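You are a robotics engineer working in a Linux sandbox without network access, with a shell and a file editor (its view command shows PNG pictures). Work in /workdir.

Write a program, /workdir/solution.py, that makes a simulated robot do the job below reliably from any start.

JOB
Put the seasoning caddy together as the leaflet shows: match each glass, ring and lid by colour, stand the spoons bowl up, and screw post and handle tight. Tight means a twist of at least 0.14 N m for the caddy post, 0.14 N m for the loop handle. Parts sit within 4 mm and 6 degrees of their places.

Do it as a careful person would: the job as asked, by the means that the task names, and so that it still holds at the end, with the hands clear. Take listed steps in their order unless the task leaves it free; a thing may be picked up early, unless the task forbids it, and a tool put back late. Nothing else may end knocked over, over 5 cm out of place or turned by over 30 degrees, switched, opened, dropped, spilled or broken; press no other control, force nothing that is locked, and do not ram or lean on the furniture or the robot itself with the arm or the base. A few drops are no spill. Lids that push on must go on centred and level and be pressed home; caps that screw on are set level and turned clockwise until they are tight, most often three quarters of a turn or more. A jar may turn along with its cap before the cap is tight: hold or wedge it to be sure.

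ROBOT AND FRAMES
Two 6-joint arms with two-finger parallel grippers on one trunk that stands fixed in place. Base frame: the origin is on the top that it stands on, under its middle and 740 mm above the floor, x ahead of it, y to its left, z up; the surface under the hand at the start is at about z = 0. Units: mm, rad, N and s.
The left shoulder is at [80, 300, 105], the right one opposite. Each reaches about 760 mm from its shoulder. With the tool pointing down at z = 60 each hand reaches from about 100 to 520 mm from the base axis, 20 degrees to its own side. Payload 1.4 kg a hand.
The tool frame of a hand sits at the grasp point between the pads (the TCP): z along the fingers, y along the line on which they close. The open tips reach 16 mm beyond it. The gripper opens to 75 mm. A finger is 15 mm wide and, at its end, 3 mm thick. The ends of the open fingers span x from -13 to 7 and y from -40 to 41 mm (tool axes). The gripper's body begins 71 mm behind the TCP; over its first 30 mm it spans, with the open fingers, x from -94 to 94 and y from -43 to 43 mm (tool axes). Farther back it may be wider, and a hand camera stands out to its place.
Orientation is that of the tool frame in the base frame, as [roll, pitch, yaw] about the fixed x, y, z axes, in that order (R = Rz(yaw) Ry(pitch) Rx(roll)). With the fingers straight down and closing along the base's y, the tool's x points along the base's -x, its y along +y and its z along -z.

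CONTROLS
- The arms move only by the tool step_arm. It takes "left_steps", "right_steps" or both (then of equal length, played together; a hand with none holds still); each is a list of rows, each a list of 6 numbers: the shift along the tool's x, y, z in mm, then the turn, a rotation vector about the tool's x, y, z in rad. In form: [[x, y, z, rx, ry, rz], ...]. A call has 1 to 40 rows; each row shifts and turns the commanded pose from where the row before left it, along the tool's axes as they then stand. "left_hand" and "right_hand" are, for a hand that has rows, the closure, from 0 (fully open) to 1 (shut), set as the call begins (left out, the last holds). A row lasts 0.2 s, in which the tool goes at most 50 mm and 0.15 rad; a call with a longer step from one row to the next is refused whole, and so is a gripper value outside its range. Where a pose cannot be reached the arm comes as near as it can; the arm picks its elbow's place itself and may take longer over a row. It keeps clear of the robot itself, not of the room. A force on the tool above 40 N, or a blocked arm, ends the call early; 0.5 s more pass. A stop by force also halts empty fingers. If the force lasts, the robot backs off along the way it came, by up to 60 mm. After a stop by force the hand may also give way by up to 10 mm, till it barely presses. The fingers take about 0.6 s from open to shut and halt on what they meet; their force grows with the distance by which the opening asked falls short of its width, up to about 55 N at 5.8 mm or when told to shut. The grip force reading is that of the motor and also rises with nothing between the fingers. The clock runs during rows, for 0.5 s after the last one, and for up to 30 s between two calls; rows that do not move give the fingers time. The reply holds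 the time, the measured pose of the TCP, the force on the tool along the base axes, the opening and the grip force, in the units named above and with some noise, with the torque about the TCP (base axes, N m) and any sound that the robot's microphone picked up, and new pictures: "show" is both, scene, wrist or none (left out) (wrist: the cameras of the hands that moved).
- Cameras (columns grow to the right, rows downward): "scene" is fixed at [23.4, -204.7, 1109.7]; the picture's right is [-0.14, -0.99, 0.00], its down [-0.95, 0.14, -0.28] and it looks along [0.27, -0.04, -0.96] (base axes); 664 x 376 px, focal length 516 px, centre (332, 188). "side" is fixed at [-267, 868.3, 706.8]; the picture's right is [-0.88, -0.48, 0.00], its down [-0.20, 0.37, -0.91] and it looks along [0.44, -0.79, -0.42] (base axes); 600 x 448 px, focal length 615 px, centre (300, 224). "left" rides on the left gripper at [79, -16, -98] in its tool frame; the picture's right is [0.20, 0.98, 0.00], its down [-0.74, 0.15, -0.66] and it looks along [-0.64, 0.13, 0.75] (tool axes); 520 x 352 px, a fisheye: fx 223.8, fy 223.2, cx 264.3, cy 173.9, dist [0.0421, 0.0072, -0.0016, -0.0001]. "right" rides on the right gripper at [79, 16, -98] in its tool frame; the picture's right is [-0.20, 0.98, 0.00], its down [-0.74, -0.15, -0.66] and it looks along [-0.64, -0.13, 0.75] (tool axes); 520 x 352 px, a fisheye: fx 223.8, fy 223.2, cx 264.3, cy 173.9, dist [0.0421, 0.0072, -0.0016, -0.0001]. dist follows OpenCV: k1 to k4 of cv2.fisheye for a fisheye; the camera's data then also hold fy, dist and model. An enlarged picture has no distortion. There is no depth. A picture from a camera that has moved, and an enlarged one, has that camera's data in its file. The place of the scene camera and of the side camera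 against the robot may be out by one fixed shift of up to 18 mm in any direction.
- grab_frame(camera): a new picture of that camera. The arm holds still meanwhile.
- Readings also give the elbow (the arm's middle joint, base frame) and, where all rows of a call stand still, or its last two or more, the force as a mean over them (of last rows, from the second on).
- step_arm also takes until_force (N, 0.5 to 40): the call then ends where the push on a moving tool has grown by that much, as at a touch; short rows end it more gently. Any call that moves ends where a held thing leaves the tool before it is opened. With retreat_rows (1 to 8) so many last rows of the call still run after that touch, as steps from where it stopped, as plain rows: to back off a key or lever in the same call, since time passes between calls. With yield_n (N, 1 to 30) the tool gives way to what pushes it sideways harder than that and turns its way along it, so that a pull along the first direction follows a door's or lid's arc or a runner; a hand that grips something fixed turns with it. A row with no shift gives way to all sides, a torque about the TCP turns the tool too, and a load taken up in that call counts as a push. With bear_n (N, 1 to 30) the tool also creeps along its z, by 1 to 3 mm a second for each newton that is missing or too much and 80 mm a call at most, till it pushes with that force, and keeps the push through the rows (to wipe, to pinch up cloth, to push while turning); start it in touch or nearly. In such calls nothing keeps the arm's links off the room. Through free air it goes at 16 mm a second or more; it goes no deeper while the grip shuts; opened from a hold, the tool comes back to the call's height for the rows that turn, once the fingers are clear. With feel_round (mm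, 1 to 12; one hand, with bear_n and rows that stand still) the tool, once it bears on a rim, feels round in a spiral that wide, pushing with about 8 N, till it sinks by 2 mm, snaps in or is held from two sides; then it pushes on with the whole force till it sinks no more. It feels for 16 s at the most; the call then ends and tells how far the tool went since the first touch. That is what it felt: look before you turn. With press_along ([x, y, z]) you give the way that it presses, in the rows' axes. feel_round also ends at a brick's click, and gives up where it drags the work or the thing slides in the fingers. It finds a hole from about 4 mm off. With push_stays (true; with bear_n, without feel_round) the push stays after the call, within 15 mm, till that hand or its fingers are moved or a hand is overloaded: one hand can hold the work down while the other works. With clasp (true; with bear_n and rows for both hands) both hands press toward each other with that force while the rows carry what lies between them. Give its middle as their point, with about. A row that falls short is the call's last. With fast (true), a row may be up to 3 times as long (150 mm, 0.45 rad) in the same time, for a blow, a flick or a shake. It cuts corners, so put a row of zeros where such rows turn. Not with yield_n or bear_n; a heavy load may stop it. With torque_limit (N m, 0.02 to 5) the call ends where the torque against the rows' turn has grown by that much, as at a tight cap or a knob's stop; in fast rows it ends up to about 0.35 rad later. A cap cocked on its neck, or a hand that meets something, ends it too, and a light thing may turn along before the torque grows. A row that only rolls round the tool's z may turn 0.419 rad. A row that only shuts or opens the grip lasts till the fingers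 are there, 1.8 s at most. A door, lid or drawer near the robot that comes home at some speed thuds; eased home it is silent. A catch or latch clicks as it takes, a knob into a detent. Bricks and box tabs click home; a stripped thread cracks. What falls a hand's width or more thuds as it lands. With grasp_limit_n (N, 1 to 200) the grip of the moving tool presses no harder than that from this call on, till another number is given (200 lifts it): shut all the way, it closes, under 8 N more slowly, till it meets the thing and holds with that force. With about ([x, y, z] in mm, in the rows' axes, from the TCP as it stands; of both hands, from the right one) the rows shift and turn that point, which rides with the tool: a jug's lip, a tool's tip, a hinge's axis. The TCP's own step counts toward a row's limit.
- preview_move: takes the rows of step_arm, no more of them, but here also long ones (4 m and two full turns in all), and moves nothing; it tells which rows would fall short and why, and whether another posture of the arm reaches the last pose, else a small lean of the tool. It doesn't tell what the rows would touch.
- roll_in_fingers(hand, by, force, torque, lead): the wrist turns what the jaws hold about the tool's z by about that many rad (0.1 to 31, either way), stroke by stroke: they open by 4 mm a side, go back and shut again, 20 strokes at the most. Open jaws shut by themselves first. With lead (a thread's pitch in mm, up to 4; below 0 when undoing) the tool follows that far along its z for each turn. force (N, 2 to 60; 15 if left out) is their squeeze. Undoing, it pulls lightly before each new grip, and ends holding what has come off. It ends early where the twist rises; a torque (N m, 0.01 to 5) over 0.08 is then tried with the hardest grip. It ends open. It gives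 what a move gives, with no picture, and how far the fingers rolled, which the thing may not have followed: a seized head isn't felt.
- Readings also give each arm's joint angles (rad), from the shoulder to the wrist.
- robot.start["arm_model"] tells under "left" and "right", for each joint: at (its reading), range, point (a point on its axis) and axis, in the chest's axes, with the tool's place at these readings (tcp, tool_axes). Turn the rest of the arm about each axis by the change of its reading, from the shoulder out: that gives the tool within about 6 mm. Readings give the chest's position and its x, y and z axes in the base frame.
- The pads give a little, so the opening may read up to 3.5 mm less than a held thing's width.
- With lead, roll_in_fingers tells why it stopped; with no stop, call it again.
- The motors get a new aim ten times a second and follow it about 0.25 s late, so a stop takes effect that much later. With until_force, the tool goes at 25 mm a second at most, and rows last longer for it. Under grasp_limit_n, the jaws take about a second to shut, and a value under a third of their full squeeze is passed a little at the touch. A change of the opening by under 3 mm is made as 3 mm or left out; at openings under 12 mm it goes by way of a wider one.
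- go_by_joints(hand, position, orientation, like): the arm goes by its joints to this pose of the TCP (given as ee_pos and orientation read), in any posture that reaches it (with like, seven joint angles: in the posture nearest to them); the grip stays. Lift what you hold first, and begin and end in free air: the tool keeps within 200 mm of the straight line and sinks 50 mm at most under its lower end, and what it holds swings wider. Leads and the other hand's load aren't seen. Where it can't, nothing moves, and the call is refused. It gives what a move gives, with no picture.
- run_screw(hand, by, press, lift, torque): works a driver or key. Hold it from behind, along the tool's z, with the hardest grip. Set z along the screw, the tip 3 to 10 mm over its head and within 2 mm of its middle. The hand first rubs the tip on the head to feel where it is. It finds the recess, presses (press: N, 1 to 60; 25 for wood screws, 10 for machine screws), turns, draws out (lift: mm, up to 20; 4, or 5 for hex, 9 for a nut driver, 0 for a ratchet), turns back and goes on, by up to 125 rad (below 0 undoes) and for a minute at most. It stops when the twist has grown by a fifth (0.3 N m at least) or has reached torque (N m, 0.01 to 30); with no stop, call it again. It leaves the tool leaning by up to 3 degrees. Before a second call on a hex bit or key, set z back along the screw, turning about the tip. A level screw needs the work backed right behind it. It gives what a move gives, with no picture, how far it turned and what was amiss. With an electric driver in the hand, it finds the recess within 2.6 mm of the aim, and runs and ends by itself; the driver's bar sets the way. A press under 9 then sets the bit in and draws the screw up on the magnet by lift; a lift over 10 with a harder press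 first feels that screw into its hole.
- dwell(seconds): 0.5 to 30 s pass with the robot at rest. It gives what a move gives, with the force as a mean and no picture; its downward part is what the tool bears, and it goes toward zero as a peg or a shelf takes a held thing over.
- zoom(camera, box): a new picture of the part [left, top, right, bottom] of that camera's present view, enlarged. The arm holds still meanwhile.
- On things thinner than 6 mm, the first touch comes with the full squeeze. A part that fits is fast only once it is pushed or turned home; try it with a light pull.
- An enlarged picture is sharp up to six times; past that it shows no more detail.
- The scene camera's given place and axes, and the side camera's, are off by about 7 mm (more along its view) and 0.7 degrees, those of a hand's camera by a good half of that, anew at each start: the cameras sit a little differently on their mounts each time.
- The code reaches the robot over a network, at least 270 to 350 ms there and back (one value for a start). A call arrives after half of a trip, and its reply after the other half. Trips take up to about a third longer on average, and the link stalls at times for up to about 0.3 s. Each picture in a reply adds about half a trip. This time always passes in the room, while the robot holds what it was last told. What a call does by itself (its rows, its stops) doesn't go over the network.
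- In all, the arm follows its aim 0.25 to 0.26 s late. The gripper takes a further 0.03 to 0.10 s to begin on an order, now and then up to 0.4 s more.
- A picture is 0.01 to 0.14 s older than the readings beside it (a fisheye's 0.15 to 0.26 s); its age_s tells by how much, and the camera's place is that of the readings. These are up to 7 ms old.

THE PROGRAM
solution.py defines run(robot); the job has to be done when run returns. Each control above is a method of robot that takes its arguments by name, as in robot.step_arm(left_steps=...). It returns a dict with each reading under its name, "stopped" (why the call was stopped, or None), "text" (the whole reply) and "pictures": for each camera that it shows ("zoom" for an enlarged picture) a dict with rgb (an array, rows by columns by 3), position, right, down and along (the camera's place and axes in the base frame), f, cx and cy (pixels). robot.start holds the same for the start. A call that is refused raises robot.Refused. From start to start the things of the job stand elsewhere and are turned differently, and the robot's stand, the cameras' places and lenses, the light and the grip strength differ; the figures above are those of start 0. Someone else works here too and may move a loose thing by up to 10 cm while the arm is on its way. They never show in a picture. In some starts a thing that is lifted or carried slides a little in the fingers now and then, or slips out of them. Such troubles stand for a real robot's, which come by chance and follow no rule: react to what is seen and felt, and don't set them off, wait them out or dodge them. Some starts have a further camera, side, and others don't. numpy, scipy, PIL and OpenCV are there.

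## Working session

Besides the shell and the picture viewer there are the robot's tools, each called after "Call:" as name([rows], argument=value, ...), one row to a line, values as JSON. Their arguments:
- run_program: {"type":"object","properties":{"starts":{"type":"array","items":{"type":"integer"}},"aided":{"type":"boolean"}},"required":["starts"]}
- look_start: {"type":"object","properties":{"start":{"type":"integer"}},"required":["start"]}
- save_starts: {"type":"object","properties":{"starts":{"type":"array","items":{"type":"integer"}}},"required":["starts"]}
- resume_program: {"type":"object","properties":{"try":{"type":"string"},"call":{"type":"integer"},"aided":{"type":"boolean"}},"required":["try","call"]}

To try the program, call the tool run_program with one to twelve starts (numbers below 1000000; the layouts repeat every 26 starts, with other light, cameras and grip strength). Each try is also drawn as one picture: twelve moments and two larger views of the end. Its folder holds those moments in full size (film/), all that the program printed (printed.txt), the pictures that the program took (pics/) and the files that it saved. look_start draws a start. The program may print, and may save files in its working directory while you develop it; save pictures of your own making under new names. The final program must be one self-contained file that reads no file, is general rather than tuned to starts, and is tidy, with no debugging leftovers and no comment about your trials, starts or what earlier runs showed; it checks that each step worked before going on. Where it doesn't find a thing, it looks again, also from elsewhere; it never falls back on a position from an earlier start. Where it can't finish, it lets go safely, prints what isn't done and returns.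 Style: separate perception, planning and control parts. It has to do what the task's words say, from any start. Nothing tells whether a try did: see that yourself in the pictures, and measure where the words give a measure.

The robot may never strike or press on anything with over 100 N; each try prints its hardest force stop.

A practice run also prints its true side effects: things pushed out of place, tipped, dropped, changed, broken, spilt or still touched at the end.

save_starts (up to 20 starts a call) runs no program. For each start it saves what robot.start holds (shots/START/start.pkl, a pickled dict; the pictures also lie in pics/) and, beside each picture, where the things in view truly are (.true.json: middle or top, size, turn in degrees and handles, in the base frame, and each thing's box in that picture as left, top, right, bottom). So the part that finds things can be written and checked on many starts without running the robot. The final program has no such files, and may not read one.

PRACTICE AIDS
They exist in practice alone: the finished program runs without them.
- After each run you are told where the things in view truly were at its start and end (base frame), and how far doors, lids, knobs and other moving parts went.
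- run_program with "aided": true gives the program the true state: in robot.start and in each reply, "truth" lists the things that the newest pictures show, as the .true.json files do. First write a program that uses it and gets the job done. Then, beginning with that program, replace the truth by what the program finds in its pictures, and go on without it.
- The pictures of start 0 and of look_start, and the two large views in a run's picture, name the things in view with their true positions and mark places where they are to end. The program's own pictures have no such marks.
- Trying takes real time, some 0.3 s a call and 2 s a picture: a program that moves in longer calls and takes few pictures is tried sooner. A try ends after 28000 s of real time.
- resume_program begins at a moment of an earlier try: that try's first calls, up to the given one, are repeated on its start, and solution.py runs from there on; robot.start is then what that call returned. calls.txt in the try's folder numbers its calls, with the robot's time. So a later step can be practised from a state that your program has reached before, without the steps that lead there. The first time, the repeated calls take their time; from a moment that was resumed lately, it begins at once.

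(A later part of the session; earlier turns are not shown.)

```bash
cd /workdir && wc -l src/* && cat src/70_job.py
```

```text
   199 src/10_geometry.py
   262 src/20_shapes.py
   357 src/30_vision.py
   563 src/40_world.py
   579 src/50_plan.py
   175 src/60_control.py
   405 src/70_job.py
  2540 total


# ======================================================================================
# The job
# ======================================================================================

HARDEST_GRIP, STEADYING_FORCE, TIGHT_TWIST, MOST_TURNS, ATTEMPTS = 60.0, 15.0, 0.22, 7, 12


class Job:
    def __init__(self, robot):
        self.world = World(robot)
        self.planner = Planner(self.world)
        self.arms = {hand: Arm(robot, self.world, hand) for hand in HANDS}
        self.parked, self.steps = set(), []

    @property
    def active(self):
        return [hand for hand in HANDS if hand not in self.parked]

    # ---- getting about and finding things ---------------------------------------------

    def clear_view(self):
        """Lifts both hands from where they start and swings them out of the scene camera's view."""
        for hand, arm in self.arms.items():
            raised = self.planner.within_limits(hand, shift(z=30) @ arm.pose)
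            high = shift(*raised[:2, 3], 230) @ attitude(heading_of(raised), 25 * DEG)
            arm.follow([raised, *self.planner.route(hand, self.planner.within_limits(hand, high),
                                                    self.planner.parking(hand))])
            self.world.calibrate_camera(hand)
            self.parked.add(hand)

    def park(self, arm):
        if arm.hand not in self.parked:
            arm.settle(self.planner.route(arm.hand, arm.pose, self.planner.parking(arm.hand)), 10.0, 180, rows=4)
            self.parked.add(arm.hand)

    def travel(self, arm, pose, opening=None):
        for other in self.arms.values():
            if other is not arm:
                self.park(other)
        self.parked.discard(arm.hand)
        arm.follow(self.planner.route(arm.hand, arm.pose, pose, arm.load), 180 if arm.load is None else 100)
        if opening is not None and abs(opening - arm.opening) > 3:
            arm.open(opening)

    def look_around(self, wanted):
        """Goes on searching while any of these things is missing: with an arm moved, which may
        have hidden it from the scene camera, and with the camera of that hand."""
        eye = self.world.cameras["scene"].pose[:3, 3]
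        hands = sorted(HANDS, key=lambda hand: norm(eye - KINEMATICS[hand].base))
        for index, hand in itertools.product(range(3), hands):
            for camera in ("scene", hand):
                if all(thing.sure for thing in wanted):
                    return
                if camera == "scene":
                    self.travel(self.arms[hand], self.planner.viewpoints(hand)[index], 75.0)
                self.world.survey(camera)

    def examine(self, part):
        """Takes close looks at a part from different sides; tells whether it is there."""
        eyes, seen = [], False
        while len(eyes) < 3 + seen and (outlook := self.planner.outlook(part, eyes, self.active)):
            hand, pose = outlook
            self.travel(self.arms[hand], pose, 75.0)
            eyes.append(self.world.cameras[hand].pose[:3, 3])
            if seen and self.world.look(hand, *part.chain()[::-1])[-1]:
                break
            seen = self.world.identify(hand, part) or seen
        return seen

    def locate(self, part):
        """Makes sure where a part is that has gone astray."""
        if not self.examine(part):
            self.world.rule_out(part)
            for arm in self.arms.values():
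                self.park(arm)
            self.world.survey()
            self.look_around([part])
            if not (part.sure and self.examine(part)):
                self.doubt(part)

    @staticmethod
    def doubt(thing):
        thing.sure = False
        raise Trouble(f"the {thing.name} is not seen where it should be")

    # ---- taking a part ----------------------------------------------------------------

    def gripping(self, part, pick, lift=0.0):
        """Tool pose for taking a part as it is now estimated, raised by a lift."""
        headings = pick.grip.headings(part.pose)
        heading = pick.heading + (0 if headings is None else wrap(headings[0] - pick.heading, math.pi))
        pose = shift(z=lift) @ grip_pose(pick.grip.place(part.pose), heading, pick.tilt)
        return self.planner.within_limits(pick.hand, pose)

    def sight(self, arm, part):
        """Looks at a part and at what it stands on."""
        if not self.world.look(arm.hand, *part.chain()[::-1])[-1]:
            self.doubt(part)

    def overlook(self, part, pick):
        """Looks at a part from a little way off."""
        arm, opening = self.arms[pick.hand], pick.grip.pick_opening
        over = self.gripping(part, pick, pick.grip.overhang(part, part.pose))
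        self.travel(arm, self.planner.lookout(arm.hand, over, opening, 80), opening)
        self.sight(arm, part)

    def approach(self, part, pick):
        """Brings the open fingers down round a part, looking twice on the way."""
        self.overlook(part, pick)
        arm, top = self.arms[pick.hand], pick.grip.overhang(part, part.pose)
        arm.settle(self.planner.route(arm.hand, arm.pose, self.gripping(part, pick, top + 12)), 2.0, 100)
        self.sight(arm, part)
        if norm(arm.pose[:2, 3] - self.gripping(part, pick)[:2, 3]) > 4:
            arm.follow([self.gripping(part, pick, top + 8)], 40)
        flat = pick.grip.place(part.pose)[2] < apply(part.pose, part.shape.points)[:, 2].min() + 15
        arm.lower(self.gripping(part, pick, -3.0 * flat))
        if flat:
            arm.bear_down(self.gripping(part, pick, -3.0), 3.0)

    def shut(self, arm, part, grip, squeeze):
        width = arm.close(squeeze)
        if not -4.5 < width - grip.width < 3:
            part.sure = False
            raise Trouble(f"the fingers shut to {width:.0f} mm on the {part.name}")

    def take(self, step, pick):
        part, arm = step.part, self.arms[pick.hand]
        step.tried.append(pick)
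        self.approach(part, pick)
        self.shut(arm, part, pick.grip, step.squeeze)
        lift = max(45.0, step.seat.depth + 10 if part.parent is step.seat.base else 0.0)
        self.world.gripped(arm.hand, part, pick.grip)
        arm.load, arm.grip, arm.bearing, step.offers = part, pick.grip, 0.0, 0
        arm.follow(self.planner.within_limits(arm.hand, shift(z=np.linspace(0, lift, 5)[1:]) @ arm.pose), 50)
        self.world.look(arm.hand, part)
        return arm

    # ---- setting a part down ----------------------------------------------------------

    @staticmethod
    def holding(arm, seat, spin, height):
        """Tool pose that holds the load this far over its seat."""
        return seat.pose(spin, height) @ inverse(arm.load.local)

    def inspect(self, arm, seat, part):
        """Looks at a part and its seat, and gives its height over the seat. A held part may be hidden."""
        *landmarks, seen = self.world.look(arm.hand, *seat.landmarks, part)
        if False in landmarks and True not in landmarks:
            self.doubt(seat.base.chain()[-1])
        if not seen and not part.held:
            self.doubt(part)
        return part.pose[2, 3] - seat.pose()[2, 3]

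    def line_up(self, arm, seat, spin):
        self.travel(arm, self.planner.hover(arm.hand, arm.load, seat, spin))
        self.inspect(arm, seat, arm.load)
        for _ in range(4):
            if self.planner.reach(arm.hand, self.holding(arm, seat, spin, seat.depth + 5)) < 0:
                raise Trouble(f"the {arm.load.name} cannot be held upright over its place")
            arm.settle([self.holding(arm, seat, spin, seat.depth + 5)], seat.tolerance)
            self.inspect(arm, seat, arm.load)
            goal, pose = seat.pose(spin), arm.load.pose
            if norm((pose - goal)[:2, 3]) < 1.3 * seat.tolerance and slant_of(inverse(goal) @ pose) < 2.5 * DEG:
                return

    def insert(self, arm, seat, spin):
        """Brings the load down into its seat, feeling round for the way in where it stops short."""
        home = THREAD_START * seat.threaded
        for more, radius in ((0, 0), (2, 2.5), (5, 4.5)):
            if radius:
                arm.wiggle(self.holding(arm, seat, spin, height - 3), radius, 3.0)
            arm.press(self.holding(arm, seat, spin, home), seat.push + more)
            height = self.inspect(arm, seat, arm.load)
            if height < home + 2.5 or seat.base is None and more:
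                return
        raise Trouble(f"the {arm.load.name} stops {height - home:.0f} mm short of its place")

    def feed(self, arm, seat, spin):
        """Lowers a slender load part way into its seat. Where it meets the rim it is lifted, looked
        at and offered farther out or nearer, the direction that the camera judges worst."""
        part, aim = arm.load, seat
        for offset in (0, 3, -3, 5.5, -5.5):
            if offset:
                ahead = turn("z", heading_of(arm.pose) - yaw_of(seat.base.pose))[:3, 0]
                aim = replace(seat, place=tuple(seat.place + offset * ahead))
                arm.follow(self.planner.rise(arm.hand, arm.pose, part), 60)
                self.world.look(arm.hand, part)
                self.line_up(arm, aim, spin)
            arm.follow([self.holding(arm, aim, spin, seat.drop - 3)], 25, until_force=5, may_stop=True)
            height = self.inspect(arm, seat, part)
            if height < seat.drop + 7 and norm(part.pose[:2, 3] - seat.position[:2]) < 9:
                return
            self.world.jolted(part, arm.grip)
        raise Trouble(f"the {part.name} does not go into its place")

    def withdraw(self, arm, part, grip):
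        """Lifts the open fingers clear of a part."""
        lifts = np.linspace(5, grip.overhang(part, part.pose) + 25, 5)
        arm.follow(self.planner.within_limits(arm.hand, shift(z=lifts) @ arm.pose), 60)

    def release(self, arm, seat):
        part = arm.load
        arm.relax()
        arm.open(arm.grip.release_opening)
        arm.load = None
        self.world.let_go(arm.hand, part, seat)
        self.withdraw(arm, part, arm.grip)
        self.inspect(arm, seat, part)

    def set_down(self, arm, seats):
        """Puts the load on the first of these seats to which the hand can bring it."""
        for seat in seats:
            spin = self.planner.spin(arm.hand, arm.load, arm.grip, seat)
            if spin is not None:
                self.line_up(arm, seat, spin)
                (self.feed if seat.drop else self.insert)(arm, seat, spin)
                return self.release(arm, seat)
        raise Trouble(f"there is no place for the {arm.load.name}")

    def bring(self, step):
        """Brings a part to its seat or to a better place on the table. That is also where it goes
        to be gripped anew if it does not get into its seat."""
        part, seat = step.part, step.seat
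        arm = next((arm for arm in self.arms.values() if arm.load is part), None)
        if arm is None:
            if not (plan := self.planner.plan(step)):
                self.world.rule_out(part)
                raise Trouble(f"no hand can take the {part.name} where it seems to be")
            pick, seat = plan
            arm = self.take(step, pick)
        step.offers += 1
        first = [seat] if step.offers < 3 else []
        self.set_down(arm, itertools.chain(first, self.planner.table_seats(part), [step.seat]))

    # ---- screwing ---------------------------------------------------------------------

    @staticmethod
    def regrip(step, swing):
        """The grip and heading that leave the most room for turning."""
        def heading(grip):
            suited = grip.headings(step.part.pose)
            return swing.first + (0 if suited is None else 0.1 - (swing.first + 0.1 - suited[0]) % math.pi)

        grip = max(step.standing, key=heading)
        return grip, heading(grip)

    @staticmethod
    def round_about(part, grip, start, end):
        """Tool poses about a part's axis from one (heading, tilt) to another."""
        headings, tilts = np.linspace(start, end, 2 + int(norm(np.subtract(end, start)) / (5 * DEG))).T
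        return grip_pose(grip.place(part.pose), headings, tilts)

    def stroke(self, step, swing, stance, speed):
        """Goes back round a part with open fingers, grips it and turns it clockwise. Gives the
        angle turned, the stance at the end, and whether the twist stopped it."""
        part, arm, (grip, heading) = step.part, self.arms[swing.entry.hand], self.regrip(step, swing)
        arm.settle(self.round_about(part, grip, stance, (heading, swing.tilt)), 3.0, 400,
                   tries=1, rows=4, fast=True)
        self.shut(arm, part, grip, HARDEST_GRIP)
        before = heading_of(arm.pose)
        path = self.round_about(part, grip, (heading, swing.tilt), (swing.last, swing.tilt))
        weight = 9.81 * sum(thing.mass for thing in self.world.things if self.world.foot in thing.chain())
        arm.bear_down(path[0], max(3.0, STEADYING_FORCE - weight))
        stopped = arm.follow(path, speed, torque_limit=TIGHT_TWIST, may_stop=True, steady=True)
        turned = 1 - wrap(heading_of(arm.pose) - before + 1)
        arm.relax()
        arm.open(swing.entry.grip.pick_opening)
        self.world.screwed(part, turned)
        return turned, (heading - turned, swing.tilt), stopped

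    def screw(self, step):
        """Turns a seated part until the twist has twice stopped the hand, with the part right down."""
        part, swing = step.part, self.planner.swing(step.part, step.standing, self.active)
        arm, grip = self.arms[swing.entry.hand], swing.entry.grip
        entry, stance = (swing.entry.heading, swing.entry.tilt), (swing.entry.heading, swing.tilt)
        self.approach(part, swing.entry)
        arm.follow(self.round_about(part, grip, entry, stance))
        snug, tight, total = False, False, 0.0
        while not tight and total < MOST_TURNS * 2 * math.pi:
            turned, stance, stopped = self.stroke(step, swing, stance, 100 if snug else 210)
            down = self.inspect(arm, step.seat, part) < 1.5
            snug, tight = stopped and down, stopped and down and snug and turned < 30 * DEG
            total += max(turned, 1.0)
        back = (swing.entry.heading, swing.tilt)
        arm.follow([*self.round_about(part, grip, stance, back), *self.round_about(part, grip, back, entry)], 200)
        self.withdraw(arm, part, grip)
        if not tight:
            raise Trouble(f"the {part.name} does not get tight")

    # ---- the whole job ----------------------------------------------------------------

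    def back_off(self, arm, seat):
        """Takes the hand up from whatever it was doing; it keeps a load that it still has."""
        if arm.load is not None and not arm.still_holds():
            self.world.lose(arm.hand, arm.load, seat)
            arm.load = None
        arm.relax()
        if arm.load is None:
            arm.open(min(75.0, arm.opening + 16))
        rise = self.planner.rise(arm.hand, arm.pose, arm.load)
        arm.follow(rise, 60)

    def recover(self, step):
        """After trouble: gets the hands clear and finds out anew where things are."""
        for arm in map(self.arms.get, self.active):
            self.back_off(arm, step.seat)
            if arm.load is None:
                self.park(arm)
            elif self.world.missing():
                self.travel(arm, self.planner.aside(arm.hand, arm.pose, arm.load))
            else:
                return
        astray = not step.part.sure
        self.world.survey()
        if astray and step.part.dropped or not step.part.sure:
            self.locate(step.part)

    def defer_fallen(self, step):
        """A spoon that has fallen over waits for the last tube, which is the easiest to get at."""
        for other in self.steps:
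            if (other.part.shape is step.part.shape is SPOON and is_lying(step.part.pose) and not step.part.held
                    and not other.done and not is_lying(other.part.pose)):
                step.part, other.part, step.tried = other.part, step.part, []

    def perform(self, step):
        """Fits one part, starting over after each trouble."""
        troubled = not step.part.sure
        for _ in range(ATTEMPTS):
            try:
                if troubled:
                    self.recover(step)
                troubled = False
                self.defer_fallen(step)
                if not step.seat.holds(step.part):
                    self.bring(step)
                if step.seat.holds(step.part):
                    if step.seat.threaded:
                        self.screw(step)
                    self.world.secured(step.part)
                    step.done = True
                    return
            except Trouble as trouble:
                print(f"Trouble: {trouble}.")
                troubled = True
        raise Trouble(f"the {step.part.name} could not be fitted")

    def begin(self):
        self.clear_view()
        self.world.survey()
        needed = [thing for thing in self.world.things if thing is not self.world.leaflet]
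        self.look_around(needed)
        for thing in needed:
            if not thing.found:
                raise Trouble(f"the {thing.name} is not found")
        self.steps = list(leaflet_steps(self.world))

    def review(self):
        """Looks the caddy over. A part on which nothing rests and which is not seen in its place
        counts as not done."""
        world = self.world
        unseen = [step for step in self.steps if all(thing.parent is not step.part for thing in world.things)]
        for hand in sorted(HANDS, key=self.parked.__contains__):
            for pose in self.planner.overviews(hand):
                if unseen:
                    self.travel(self.arms[hand], pose, 75.0)
                    seen = world.look(hand, world.foot, world.frame, *(step.part for step in unseen))[2:]
                    unseen = [step for step, there in zip(unseen, seen)
                              if not (there and step.seat.holds(step.part))]
        for step in unseen:
            step.done = step.part.sure = False

    def assemble(self):
        self.begin()
        for step in self.steps:
            self.perform(step)
        self.review()
        for step in self.steps:
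            if not step.done:
                self.perform(step)

    def stand_down(self, arm):
        """Puts down whatever a hand still holds and takes the hand away."""
        for _ in range(3):
            try:
                if arm.hand not in self.parked:
                    self.back_off(arm, None)
                    if arm.load is not None:
                        self.set_down(arm, self.planner.table_seats(arm.load))
                    self.park(arm)
            except Trouble as trouble:
                print(f"Trouble: {trouble}.")


def run(robot):
    job = Job(robot)
    try:
        job.assemble()
    except Trouble as trouble:
        print(f"Giving up: {trouble}.")
    for arm in job.arms.values():
        job.stand_down(arm)
    undone = [step.part.name for step in job.steps if not step.done] if job.steps else ["everything"]
    print(f"Not done: {', '.join(undone)}." if undone else "The caddy is assembled.")
```

```bash
cd /workdir && cat src/50_plan.py
```

```text
# ======================================================================================
# Planning: clearance, grasps and routes
# ======================================================================================

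JOINT_MARGIN, TIPS_UPRIGHT, OVERTURNED = 2.5 * DEG, 68 * DEG, 120 * DEG


def column(*steps):
    """A stack of cylinders, each given by its radius and the height of its top."""
    bottoms = [0] + [top for _, top in steps]
    corners = [corner for (radius, top), bottom in zip(steps, bottoms)
               for corner in ((radius, bottom), (radius, top))]
    return Lathe([(*corner, HAND) for corner in [(0, 0), *corners, (0, bottoms[-1])]])


# The room that the robot keeps free round its trunk and round the base of each arm.
ROBOT_PARTS = [(Shape(column((58, 60), (35, 600))), np.eye(4))] + [
    (Shape(column((69, 118), (42, 220)), box(64, 224, 63, HAND)), shift(3) @ shift(*arm.base[:2]))
    for arm in KINEMATICS.values()]


def hand_spheres(opening):
    """Centres (tool axes) and radii of spheres that fill the fingers, palm, wrist and camera."""
    spheres, table = [], np.array(FINGER[::-1], float)
    for z in (14.5, 10, 5, -1, -8, -16, -25, -34, -43, -52):
        near, far, thick, thin = (np.interp(z, table[:, 0], values) for values in table.T[1:])
        for share in np.linspace(0, 1, 2 + int((near - far) / 11)):
            radius = (thick + share * (thin - thick)) / 2
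            x = near - radius + share * (far - near + 2 * radius)
            spheres += [(x, side * (opening / 2 + radius), z, radius) for side in (-1, 1)]
    spheres += [(x, y, -79, 12) for x in np.linspace(-83, -3, 6) for y in np.linspace(-32, 32, 5)]
    spheres += [(x, y, -62, 9) for x in np.linspace(-84, -2, 6)
                for y in np.linspace(-1, 1, 4) * max(opening / 2 + 16, 23)]
    spheres += [(-44, 0, z, 36) for z in (-105, -135, -165)] + [(-82, 0, -98, 20)]
    spheres += [(x, 0, -112, 14) for x in (5, 25, 45, 62)] + [(85, y, -105, 21) for y in (-16, 16)]
    spheres = np.array(spheres, float)
    return spheres[:, :3], spheres[:, 3]


def gaps(centres, radii, obstacles, enough=40.0):
    """For each row of spheres, the least gap to the obstacles, up to enough."""
    gap = np.full(centres.shape[:-1], enough)
    radii = np.broadcast_to(radii, gap.shape)
    for shape, pose in obstacles:
        near = norm(centres - apply(pose, shape.centre)) < shape.radius + radii + enough
        if near.any():
            distance = shape.distance(apply(inverse(pose), centres[near])) - radii[near]
            gap[near] = np.minimum(gap[near], distance)
    return gap.min(axis=-1)


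def heading_of(tool):
    return np.arctan2(-tool[..., 0, 1], tool[..., 1, 1])


def tilt_of(tool):
    return np.arctan2(-tool[..., 2, 0], -tool[..., 2, 2])


def grip_pose(place, heading, tilt):
    """Tool pose that has the finger ends at a place."""
    return shift(*place) @ attitude(heading, tilt) @ shift(*-GRIP_POINT)


@dataclass
class Grip:
    """A way to take a part: at which of its points, how wide it is there, and, unless it is
    round, along which direction of its own the hand heads. Only in a square grip does the
    part's axis lie along the pads. lift keeps the fingertips off the table, and barred is a range
    of tilts against the axis at which the fingers would shut on a wider piece of the part."""
    point: tuple
    width: float
    along: tuple = None
    penalty: float = 0.0
    square: bool = True
    lift: float = 0.0
    barred: tuple = (0.0, 0.0)

    @property
    def pick_opening(self):
        return min(75.0, self.width + 22)

    @property
    def release_opening(self):
        return min(75.0, self.width + 9)

    def place(self, pose):
        """Where the finger ends go for a part at this pose."""
        return apply(pose, self.point) + [0, 0, self.lift]

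    def overhang(self, part, pose):
        """How far a part at this pose stands up between the fingers."""
        return apply(pose, part.shape.points)[:, 2].max() - self.place(pose)[2]

    def headings(self, pose):
        """The two headings that suit a part at this pose, or None if all do."""
        if self.along is None:
            return None
        return bearing_of(pose[:3, :3] @ self.along) + np.array([0, math.pi])


@dataclass
class Seat:
    """Where a part belongs: its place on a base (None: the table), how deep it goes in, its play
    there, what to look at to find the place, and how closely the part has to be lined up with it.
    It is pushed home with a force or let go for the last of the way, the drop."""
    base: Thing
    place: tuple
    depth: float
    play: np.ndarray
    landmarks: tuple
    tolerance: float = 0.9
    push: float = 5.0
    drop: float = 0.0
    threaded: bool = False
    attitude: np.ndarray = None

    @property
    def position(self):
        return np.array(self.place, float) if self.base is None else apply(self.base.pose, self.place)

    def pose(self, spin=0.0, height=0.0):
        """The part's pose on the seat, turned and raised; without an attitude it is upright."""
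        rest = np.eye(4) if self.attitude is None else self.attitude
        return shift(*self.position + [0, 0, height]) @ turn("z", spin) @ rest

    @property
    def rights_part(self):
        """Whether a part is let go here at a slant from which it tips upright."""
        return is_lying(self.pose()) and slant_of(self.pose()) < TIPS_UPRIGHT + 1e-3

    @property
    def outcome(self):
        """The pose in which a part comes to rest here."""
        return shift(*self.position) if self.rights_part else self.pose()

    def holds(self, part):
        """Whether the part has been seen to sit here; on a thread it may yet stand proud."""
        offset = part.pose[:3, 3] - self.position
        return (part.sure and part.parent is self.base and norm(offset[:2]) < 3.5
                and -4.0 < offset[2] < 2.5 + THREAD_START * self.threaded
                and slant_of(part.pose) < 5.5 * DEG)

    def spin_cost(self, spin):
        return 8 * wrap(spin)**2 * (self.attitude is not None)

    def lifts(self):
        """Heights over the seat through which the hand has to bring the part straight down."""
        return np.linspace(self.drop, max(self.depth + 10, self.drop + 30), 4)


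@dataclass
class Pick:
    """How one hand is to take a part."""
    hand: str
    grip: Grip
    heading: float
    tilt: float
    cost: float = 0.0


@dataclass
class Swing:
    """The range of headings through which a hand can turn a part, clockwise from first to last,
    and how it can come down on the part and rise from it."""
    tilt: float
    first: float
    last: float
    entry: Pick


@dataclass
class Step:
    """One part to fit: where it goes, how hard it is gripped, and how, standing or lying.
    tried holds the picks so far, and offers counts the tries at the seat since the last pick."""
    part: Thing
    seat: Seat
    squeeze: float
    standing: list
    lying: list = None
    tried: list = field(default_factory=list)
    offers: int = 0
    done: bool = False

    def grips(self, pose):
        return self.lying if self.lying and is_lying(pose) else self.standing


OWN_X, OWN_Y, OWN_Z = np.eye(3)
GLASS_GRIPS = (
    [Grip((0, 0, 58), 54)],
    [Grip((0, 0, height), 53.5, OWN_Z, abs(height - 46) / 8) for height in (46, 58, 34, 22)])
LID_GRIPS = ([Grip((0, 0, 22), 19)], [Grip((0, 0, 8.5), 57, OWN_Z, lift=-3.0)])
POST_GRIPS = (
    [Grip((0, 0, 32), 22), Grip((0, 0, 44), 22, penalty=3.0)],
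    [Grip((0, 0, height), 22, OWN_Z, abs(height - 32) / 5) for height in (32, 42, 22, 12)]
    + [Grip((0, 0, 32), POST_TOP, OWN_X, 3.0, square=False)])
HANDLE_GRIPS = (
    [Grip((0, 0, 41), 58, OWN_Y), Grip((0, 0, 41), 9, OWN_X, 1.0)],
    [Grip((0, 0, LOOP_CENTRE), 58, OWN_Z, lift=1.5)]
    + [Grip(apply(shift(z=LOOP_CENTRE) @ wire, 24.4 * OWN_Z), 9.5, wire[:3, 0], square=False, lift=1.5)
       for wire in turn("y", np.arange(-2, 3) * 45 * DEG)])
SPOON_GRIPS = (
    [Grip((0, 0, 65), 8.7, turn("z", askew * DEG)[:3, 0], (askew / 25)**2)
     for askew in (0, -18, 18, -34, 34)],
    [Grip((0, 0, height), 8.7, OWN_Z, (52 - height) / 8, lift=4.7, barred=(-20 * DEG, 52 * DEG))
     for height in (52, 36, 20)])


def leaflet_steps(world):
    """The steps in the leaflet's order. Of like parts, those go first that have to go farthest
    from the arm beside them, so that the hand need not reach over the others."""
    foot, frame, post = world.foot, world.frame, world.post
    caddy = (frame, foot)

    def nearness(part, place):
        base = KINEMATICS["right" if part.pose[1, 3] < 0 else "left"].base[:2]
        return -norm(foot.pose[:2, 3] + frame.pose[:2, :2] @ place - base)

    def in_turn(parts):
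        return sorted(RINGS, key=lambda colour: nearness(parts[colour], RINGS[colour]))

    seat = Seat(foot, (0, 0, FOOT_TOP), STUD_TOP - FOOT_TOP, spread(0.2, 0, 0, 2 * DEG), (foot,),
                attitude=turn("z", yaw_of(frame.pose)))
    yield Step(frame, seat, 45, [Grip((0, 0, 43.5), 27)])

    seat = Seat(foot, (0, 0, FOOT_TOP + HUB_TOP), 12, spread(0.2, 0.6, 0.3 * DEG, 0), caddy,
                threaded=True)
    yield Step(post, seat, 45, *POST_GRIPS)

    for colour in in_turn(world.glasses):
        seat = Seat(frame, (*RINGS[colour], 0), RING_TOP, spread(0.6, 0), caddy, tolerance=1.2)
        yield Step(world.glasses[colour], seat, 35, *GLASS_GRIPS)

    for colour in in_turn(world.lids):
        glass = world.glasses[colour]
        seat = Seat(glass, (0, 0, GLASS_TOP - PLUG_DEPTH), PLUG_DEPTH, spread(0.3, 0.6, 0.6 * DEG, 0),
                    (*caddy, glass), push=10)
        yield Step(world.lids[colour], seat, 30, *LID_GRIPS)

    seat = Seat(post, (0, 0, POST_SHOULDER), 12, spread(0.2, 0.6, 0.6 * DEG, 3 * DEG), (*caddy, post),
                threaded=True)
    yield Step(world.handle, seat, 45, *HANDLE_GRIPS)

    for spoon, tube in zip(sorted(world.spoons, key=lambda spoon: -norm(spoon.pose[:2, 3])),
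                           sorted(TUBES, key=lambda tube: nearness(world.rack, tube))):
        seat = Seat(frame, (*tube, TUBE_FLOOR), TUBE_TOP - TUBE_FLOOR,
                    spread(0.4, 0.4, 1.2 * DEG, 8 * DEG), (*world.lids.values(), *caddy), drop=20)
        yield Step(spoon, seat, 25, *SPOON_GRIPS)


class Planner:
    """Judges tool poses by reach and clearance in the world as it is estimated."""

    TILT_STEP = 5 * DEG
    TILTS = np.arange(-11, 19) * TILT_STEP
    SPINS = np.arange(-36, 36) * 5 * DEG
    RADII = ((0, 800), (0, 420), (0, 330), (230, 800), (0, 240))

    def __init__(self, world):
        self.world = world

    def obstacles(self, *without):
        """All that stands about, apart from things in a hand."""
        return [(thing.shape, thing.pose) for thing in self.world.things
                if thing.found and thing not in without and thing.chain()[-1].parent is None]

    def joints(self, hand, poses):
        """Joint angles as the arm would read them."""
        return KINEMATICS[hand].joints(poses) - self.world.tools[hand].errors[:6]

    def reach(self, hand, poses):
        return KINEMATICS[hand].margin(self.joints(hand, poses))

    def within_limits(self, hand, poses):
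        """The poses, with the wrist swung out and drawn in as far as the limits demand."""
        kinematics = KINEMATICS[hand]
        joints = kinematics.limited(kinematics.tool(self.joints(hand, poses)), 0.8 * JOINT_MARGIN)
        return kinematics.tool(joints + self.world.tools[hand].errors[:6])

    def clearance(self, hand, poses, opening, obstacles, load=None):
        """Least gap of hand, forearm and load (a thing in the hand) at each of the tool poses.
        The robot keeps clear of itself by its readings, so that gap is reckoned from these too."""
        kinematics = KINEMATICS[hand]
        centres, radii = hand_spheres(opening)
        may_touch_table = 10.0 * (centres[:, 2] > 0)
        if load is not None:
            centres = np.vstack([centres, apply(load.local, load.shape.points[::2])])
        radii = np.r_[radii, np.full(len(centres) - len(radii), 2.0), [42] * 5]

        def spheres(joints):
            links = kinematics.links(joints)
            elbow, wrist, knuckle = (links[k][..., :3, 3] for k in (2, 3, 4))
            arm = [wrist + share * (elbow - wrist) for share in (0, 0.2, 0.4)]
            arm += [(knuckle + wrist) / 2, knuckle + 45 * links[3][..., :3, 0]]
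            return np.concatenate([apply(links[-1], centres), np.stack(arm, axis=-2)], axis=-2)

        true, read = spheres(kinematics.joints(poses)), spheres(self.joints(hand, poses))
        table = true[..., 2] - radii + np.pad(may_touch_table, (0, len(radii) - len(may_touch_table)))
        own = np.minimum(gaps(read, radii, ROBOT_PARTS, 22.0), gaps(true, radii, ROBOT_PARTS, 16.0) + 6)
        return np.min([table.min(axis=-1), gaps(true, radii, obstacles), 2 * own - 2], axis=0)

    def costs(self, hand, poses, opening, lifts, obstacles, own=(), lenient=False):
        """Cost of each tool pose, from which the hand has to rise by the lifts and should be able
        to rise farther. own are the obstacles that the open fingers may pass closely."""
        margin, grace = (0.3 * JOINT_MARGIN, 2.0) if lenient else (JOINT_MARGIN, 0.0)
        raised = shift(z=np.reshape(lifts, (-1,) + (1,) * (poses.ndim - 2))) @ poses
        reach = self.reach(hand, raised).min(axis=0)
        usable, gap = reach > margin, np.full(reach.shape, np.inf)
        for level in raised:
            if usable.any():
                here = self.clearance(hand, level[usable], opening, obstacles) + grace
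                gap[usable] = np.minimum(here, gap[usable])
                usable &= gap > 1.0
        if own and usable.any():
            centres, radii = hand_spheres(opening + 30)
            gap[usable] = np.minimum(gap[usable], gaps(apply(poses[usable], centres), radii, own) + 4)
        roll, tilt = self.joints(hand, poses)[..., 5], tilt_of(poses)
        cramped = np.maximum(margin - self.reach(hand, shift(z=45) @ raised[-1]), 0)
        cost = (30 / np.maximum(gap, 0.1) + 8 * DEG / np.maximum(reach, 1e-3) + 12 * cramped
                + 0.5 * roll**2 + 4 * (tilt - 15 * DEG)**2 + 40 * np.maximum(tilt - 50 * DEG, 0)**2)
        return np.where(usable & (gap > 1.0), cost, np.inf)

    def headings(self, hand, place):
        return KINEMATICS[hand].bearing(place) + np.arange(-11, 12) * 10 * DEG

    def stances(self, hand, place, headings, *details):
        """Cost of each tilt (rows) and heading (columns) for having the finger ends at a place."""
        return self.costs(hand, grip_pose(place, headings[None], self.TILTS[:, None]), *details)

    # ---- picking and placing ----------------------------------------------------------

    def pick(self, step, pose, seat, tried=(), lenient=False):
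        """The best way to take a part at this pose so that the same hand can bring it to a seat,
        or None. Ways that were tried before are shunned."""
< truncated lines 338-345 >
..., min(grip.overhang(part, pose) + 12, 40), 3)
            own = [(part.shape, pose)] if grip.square else []
            taking = self.stances(hand, source, headings, grip.pick_opening, lifts, obstacles, own, lenient)
            if not np.isfinite(taking).any():
                continue
            placing = self.stances(hand, target, ends, grip.release_opening, seat.lifts(), obstacles)
            for row, index in np.argwhere(np.isfinite(taking)):
                heading, tilt = headings[index], self.TILTS[row]
                leaning = math.cos(heading - bearing_of(pose[:3, 2]))
                later = row + round(leaning * righting / self.TILT_STEP)
                if not 0 <= later < len(self.TILTS) or (
                        grip.barred[0] < tilt + leaning * slant_of(pose) < grip.barred[1]):
                    continue
                spins = ends - heading - yaw_of(goal) + yaw_of(pose)
                cost = taking[row, index] + (placing[later] + seat.spin_cost(spins)).min() + grip.penalty
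                cost += sum(5 * math.exp(-(wrap(heading - old.heading)**2 + (tilt - old.tilt)**2) / 0.2)
                            for old in tried if old.hand == hand)
                if cost < (np.inf if best is None else best.cost):
                    best = Pick(hand, grip, heading, tilt, cost)
        return best

    def onward_cost(self, step, spot):
        """Cost of bringing a part on from a spot on the table; an overturned one has to be righted first."""
        overturned = slant_of(spot.outcome) > OVERTURNED
        goal = replace(spot, attitude=turn("z", yaw_of(spot.outcome)) @ step.part.slanted(TIPS_UPRIGHT))
        pick = self.pick(step, spot.outcome, goal if overturned else step.seat)
        return np.inf if pick is None else pick.cost - 3 * (not overturned)

    def plan(self, step):
        """How to take a part, and where to bring it: to its seat or, if that is too awkward, to a
        spot on the table from which it can go on. None if there is no way."""
        part, best, least = step.part, None, np.inf
        for lenient in (False, True):
            for seat in itertools.chain([step.seat], self.table_seats(part)):
                pick = self.pick(step, part.pose, seat, step.tried, lenient)
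                cost = np.inf if pick is None else pick.cost
                if seat is not step.seat and cost < least:
                    cost += self.onward_cost(step, seat)
                if cost < least:
                    best, least = (pick, seat), cost
                if least < (15 if is_lying(part.pose) else 60):
                    break
            if best:
                break
        return best

    def spin(self, hand, load, grip, seat):
        """The best turn about the vertical at which the hand can bring its load to a seat, or None."""
        costs = self.costs(hand, seat.pose(self.SPINS) @ inverse(load.local), grip.release_opening,
                           seat.lifts(), self.obstacles(), lenient=True) + seat.spin_cost(self.SPINS)
        while np.isfinite(costs.min()):
            spin = self.SPINS[costs.argmin()]
            hover = self.hover(hand, load, seat, spin)
            if self._best_path(hand, self.world.tools[hand].pose, hover, load) is not None:
                return spin
            costs[np.abs(wrap(self.SPINS - spin)) < 30 * DEG] = np.inf
        return None

    def table_seats(self, part):
        """Some free spots on the table, the handiest first, each with the ways in which a part
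        can be set down there. An overturned part is turned just so far that it tips upright."""
        spots = grid((190, 390), np.clip(self.world.table_span(), -360, 361), 40.0) + [0, 0, 20]
        room = gaps(spots[:, None], part.shape.radius, self.obstacles(part) + ROBOT_PARTS, 70.0)
        out = np.min([norm(spots[:, :2] - arm.base[:2]) for arm in KINEMATICS.values()], axis=0)
        worth = room - 0.2 * np.abs(out - 270) - 0.05 * norm(spots - part.pose[:3, 3])
        worth[room < 20] = -np.inf
        attitudes = [] if part.shape is SPOON else [None]
        if part.lying and is_lying(part.pose):
            for slant in (TIPS_UPRIGHT, part.lying) if part.lying > OVERTURNED else (part.lying,):
                attitudes += list(turn("z", np.arange(4) * math.pi / 2) @ part.slanted(slant))
        for _ in range(6):
            spot = spots[worth.argmax()] * [1, 1, 0]
            for rest in attitudes if np.isfinite(worth.max()) else ():
                yield Seat(None, tuple(spot), 0.0, ON_TABLE, (), tolerance=5.0, attitude=rest)
            worth[norm(spots[:, :2] - spot[:2]) < 110] = -np.inf

    def swing(self, part, grips, nearby):
        """The best way to turn a seated part; a hand that is nearby is preferred."""
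        obstacles, best, best_worth = self.obstacles(part), None, -np.inf
        loose = Grip(grips[0].point, max(grip.width for grip in grips))
        place, is_round = loose.place(part.pose), grips[0].along is None
        for hand in HANDS:
            headings = self.headings(hand, place)
            entries = self.stances(hand, place, headings, loose.pick_opening, (0, 20, 45, 65), obstacles)
            row, index = np.unravel_index(entries.argmin(), entries.shape)
            entry = Pick(hand, loose, headings[index], self.TILTS[row], entries.min())
            turning = self.stances(hand, place, headings, loose.pick_opening, (-6, 6), obstacles)
            for tilt, usable in zip(self.TILTS, np.isfinite(turning + entry.cost)):
                run = np.flatnonzero(usable)
                for run in np.split(run, np.flatnonzero(np.diff(run) > 1) + 1) if usable[index] else ():
                    sweep = headings[run[-1]] - headings[run[0]]
                    used = min(sweep if is_round else (sweep + 1e-6) // (math.pi / 2) * math.pi / 2, math.pi)
                    worth = used + 0.3 * (sweep - used) - 1.5 * (abs(tilt) + tilt**2) + 0.25 * (hand in nearby)
                    if index in run and used > 40 * DEG and worth > best_worth:
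                        middle = (headings[run[-1]] + headings[run[0]]) / 2
                        best, best_worth = Swing(tilt, middle + used / 2, middle - used / 2, entry), worth
        if best is None:
            raise Trouble(f"no hand can turn the {part.name}")
        return best

    # ---- routes -----------------------------------------------------------------------

    @staticmethod
    def _sweep(hand, start, end, height, radius, veer):
        """Poses that rise from start, swing round the arm's base at a height, keeping within a
        range of radii, and come down to end; and how far along the way each of them is.
        With veer, the path runs that far to the side between its ends."""
        kinematics, corners = KINEMATICS[hand], []
        for pose in (start, end):
            bearing = kinematics.bearing(pose[:3, 3])
            corners.append([bearing, norm(pose[:2, 3] - kinematics.base[:2]), pose[2, 3],
                            bearing + wrap(heading_of(pose) - bearing)])
        (bearing_a, out_a, z_a, heading_a), (bearing_b, out_b, z_b, heading_b) = corners
        high_a, high_b = max(z_a, height), max(z_b, height)
        stops = np.array([(0, out_a, z_a, 0), (0, out_a, min(high_a, z_a + 30), 0),
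                          (0, np.clip(out_a, *radius), high_a, veer), (1, np.clip(out_b, *radius), high_b, veer),
                          (1, out_b, min(high_b, z_b + 30), 0), (1, out_b, z_b, 0)])
        swing = abs(bearing_b - bearing_a) * max(out_a, out_b) + 200 * abs(heading_b - heading_a)
        tilting = step_between(start, turn("z", heading_a - heading_b) @ end) * [0, 0, 0, 1, 1, 1]
        length = np.r_[0, np.cumsum(norm(np.diff(stops, axis=0) * [swing + 200 * norm(tilting), 1, 1, 1]))]
        along = np.unique(np.r_[np.linspace(0, length[-1], 2 + int(length[-1] / 15)), length])
        share, out, z, aside = (np.interp(along, length, values) for values in stops.T)
        bearing = bearing_a + share * (bearing_b - bearing_a) + aside / out
        poses = turn("z", share * (heading_b - heading_a)) @ start @ twist(np.outer(share, tilting))
        poses[:, :3, 3] = np.c_[kinematics.base[0] + out * np.cos(bearing),
                                kinematics.base[1] + out * np.sin(bearing), z]
        return poses, along

    def _best_path(self, hand, start, end, load):
        """The lowest path that keeps well clear and does not tip a filled load, or None."""
        obstacles, opening = self.obstacles(), self.world.openings[hand]
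        at_start, at_end = self.clearance(hand, np.array([start, end]), opening, obstacles, load)
        least_reach = min(1 * DEG, self.reach(hand, np.array([start, end])).min() - 0.1 * DEG)
        best, best_lack, lowest = None, 45.0, min(start[2, 3], end[2, 3])
        heights = np.arange(lowest, max(320, lowest + 1), 20)
        for veer, height, radius in itertools.product((0, -70, 70, -140, 140), heights, self.RADII):
            lack = 0.02 * (height - lowest) + 5.0 * bool(veer) + 0.01 * abs(veer)
            if lack >= best_lack:
                continue
            poses, along = self._sweep(hand, start, end, height, radius, veer)
            poses[1:-1] = self.within_limits(hand, poses[1:-1])
            if load in self.world.glasses.values() and not is_lying(load.pose):
                tipping = math.acos(min((poses @ load.local)[:, 2, 2].min(), 1))
                lack += max(tipping / DEG - 12, 0) if tipping < 28 * DEG else np.inf
            if lack >= best_lack or self.reach(hand, poses).min() < least_reach:
                continue
            gap = self.clearance(hand, poses, opening, obstacles, load)
            wanted, needed = (np.minimum(at_start + slope * along, at_end + slope * (along[-1] - along))
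                              .clip(max=most) for slope, most in ((0.3, 26), (0.05, 8)))
            lack += max(0.0, (wanted - 1 - gap).max())
            if lack < best_lack and (gap > needed - 3).all():
                best, best_lack = poses, lack
        return best

    def route(self, hand, start, end, load=None):
        path = self._best_path(hand, start, end, load)
        if path is None:
            raise Trouble(f"no clear way for the {hand} arm")
        return path

    def clearest(self, hand, poses, opening, load=None):
        """The first of these poses that leaves ample room, or else the roomiest."""
        poses = self.within_limits(hand, poses)
        gap = self.clearance(hand, poses, opening, self.obstacles(), load)
        gap[self.reach(hand, poses) < 1 * DEG] = -np.inf
        return poses[(np.minimum(gap, 22) - 0.3 * np.arange(len(gap))).argmax()]

    def lookout(self, hand, pose, opening, distance):
        """A clear pose drawn back from this one, from which the camera sees the same place."""
        shares = np.array([0.7, 0.5, 0.3, 0.0, 0.0])
        lifts = distance * np.array([0.5, 0.65, 0.8, 1.0, 0.4])
        return self.clearest(hand, shift(z=lifts) @ pose @ shift(z=-distance * shares), opening)

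    def hover(self, hand, load, seat, spin):
        """A clear pose for the load a little over its seat, out from the middle of the caddy."""
        outward = (seat.position - self.world.foot.pose[:3, 3]) * [1, 1, 0]
        outward = outward / max(norm(outward), 40.0)
        offsets = [out * outward + [0, 0, seat.depth + up] for up in (24, 40, 60) for out in (0, 9, 18)]
        poses = shift(*np.transpose(offsets)) @ seat.pose(spin) @ inverse(load.local)
        return self.clearest(hand, poses, self.world.openings[hand], load)

    def rise(self, hand, pose, load):
        """A path straight up until hand and load are in the clear."""
        poses = self.within_limits(hand, shift(z=np.arange(0, 111, 10)) @ pose)
        gap = self.clearance(hand, poses, self.world.openings[hand], self.obstacles(), load)
        least = 3 if load is None else 0
        return poses[:least + 1 + np.minimum(gap[least:], 20).argmax()]

    def aside(self, hand, pose, load):
        """A pose at this height, as far round from the caddy as the table goes."""
        kinematics = KINEMATICS[hand]
        base, out = kinematics.base, norm(pose[:2, 3] - kinematics.base[:2])
        across = np.clip(base[1] - 0.65 * kinematics.sign * out, *self.world.table_span()) - base[1]
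        swing = wrap(math.asin(np.clip(across / out, -0.65, 0.65)) - kinematics.bearing(pose[:3, 3]))
        pose = shift(*base) @ turn("z", swing) @ shift(*-base) @ pose
        return self.clearest(hand, shift(z=np.arange(0, 100, 20)) @ pose, self.world.openings[hand], load)

    def overviews(self, hand):
        """Clear tool poses from which the hand's camera sees the whole caddy, from two sides."""
        place = self.world.foot.pose[:3, 3]
        for side in (-1, 1):
            heading = KINEMATICS[hand].bearing(place) + side * 35 * DEG
            poses = shift(*place) @ turn("z", heading) @ shift(-130, 0, np.arange(190, 280, 20))
            yield self.clearest(hand, poses @ attitude(0.0, 20 * DEG), 75.0)

    def outlook(self, part, eyes, nearby):
        """A hand and a clear tool pose from which its camera has a part in full view, from another
        side than from those eyes; or None. A hand that is nearby is preferred."""
        tilts, options = np.arange(-30, 61, 15)[:, None] * DEG, []
        for hand, distance in itertools.product(HANDS, (110, 150, 200)):
            poses = attitude(self.headings(hand, part.middle)[None, 1::2], tilts)
            poses = (shift(*part.middle) @ poses @ shift(z=-distance)).reshape(-1, 4, 4)
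            costs = self.costs(hand, poses, 75.0, (0,), self.obstacles()) + distance / 25 - 4 * (hand in nearby)
            options += [(cost, hand, pose) for cost, pose in zip(costs, poses) if np.isfinite(cost)]
        for _, hand, pose in sorted(options, key=lambda option: option[0]):
            camera = pose @ self.world.cameras[hand].local
            sight, to_camera = unit(camera[:3, 3] - part.middle), inverse(camera)
            if all(sight @ unit(eye - part.middle) < math.cos(35 * DEG) for eye in eyes):
                scene = [(shape, to_camera @ place) for shape, place in self.obstacles(part)]
                depth = cast_rays(scene, apply(to_camera @ part.pose, part.shape.points))[0]
                if np.mean(depth < 0.98) < 0.25:
                    return hand, pose
        return None

    @staticmethod
    def parking(hand):
        side = -KINEMATICS[hand].sign
        return shift(60, 600 * side, 230) @ attitude(side * math.pi / 2, 25 * DEG)

    def viewpoints(self, hand):
        """Tool poses from which the hand's camera overlooks its part of the table."""
        base, side = KINEMATICS[hand].base, -KINEMATICS[hand].sign
        bearings = side * np.array([35, -45, 0]) * DEG
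        places = shift(base[0] + 270 * np.cos(bearings), base[1] + 270 * np.sin(bearings), 220)
        return self.within_limits(hand, places @ attitude(bearings - side * math.pi / 2, -20 * DEG))
```

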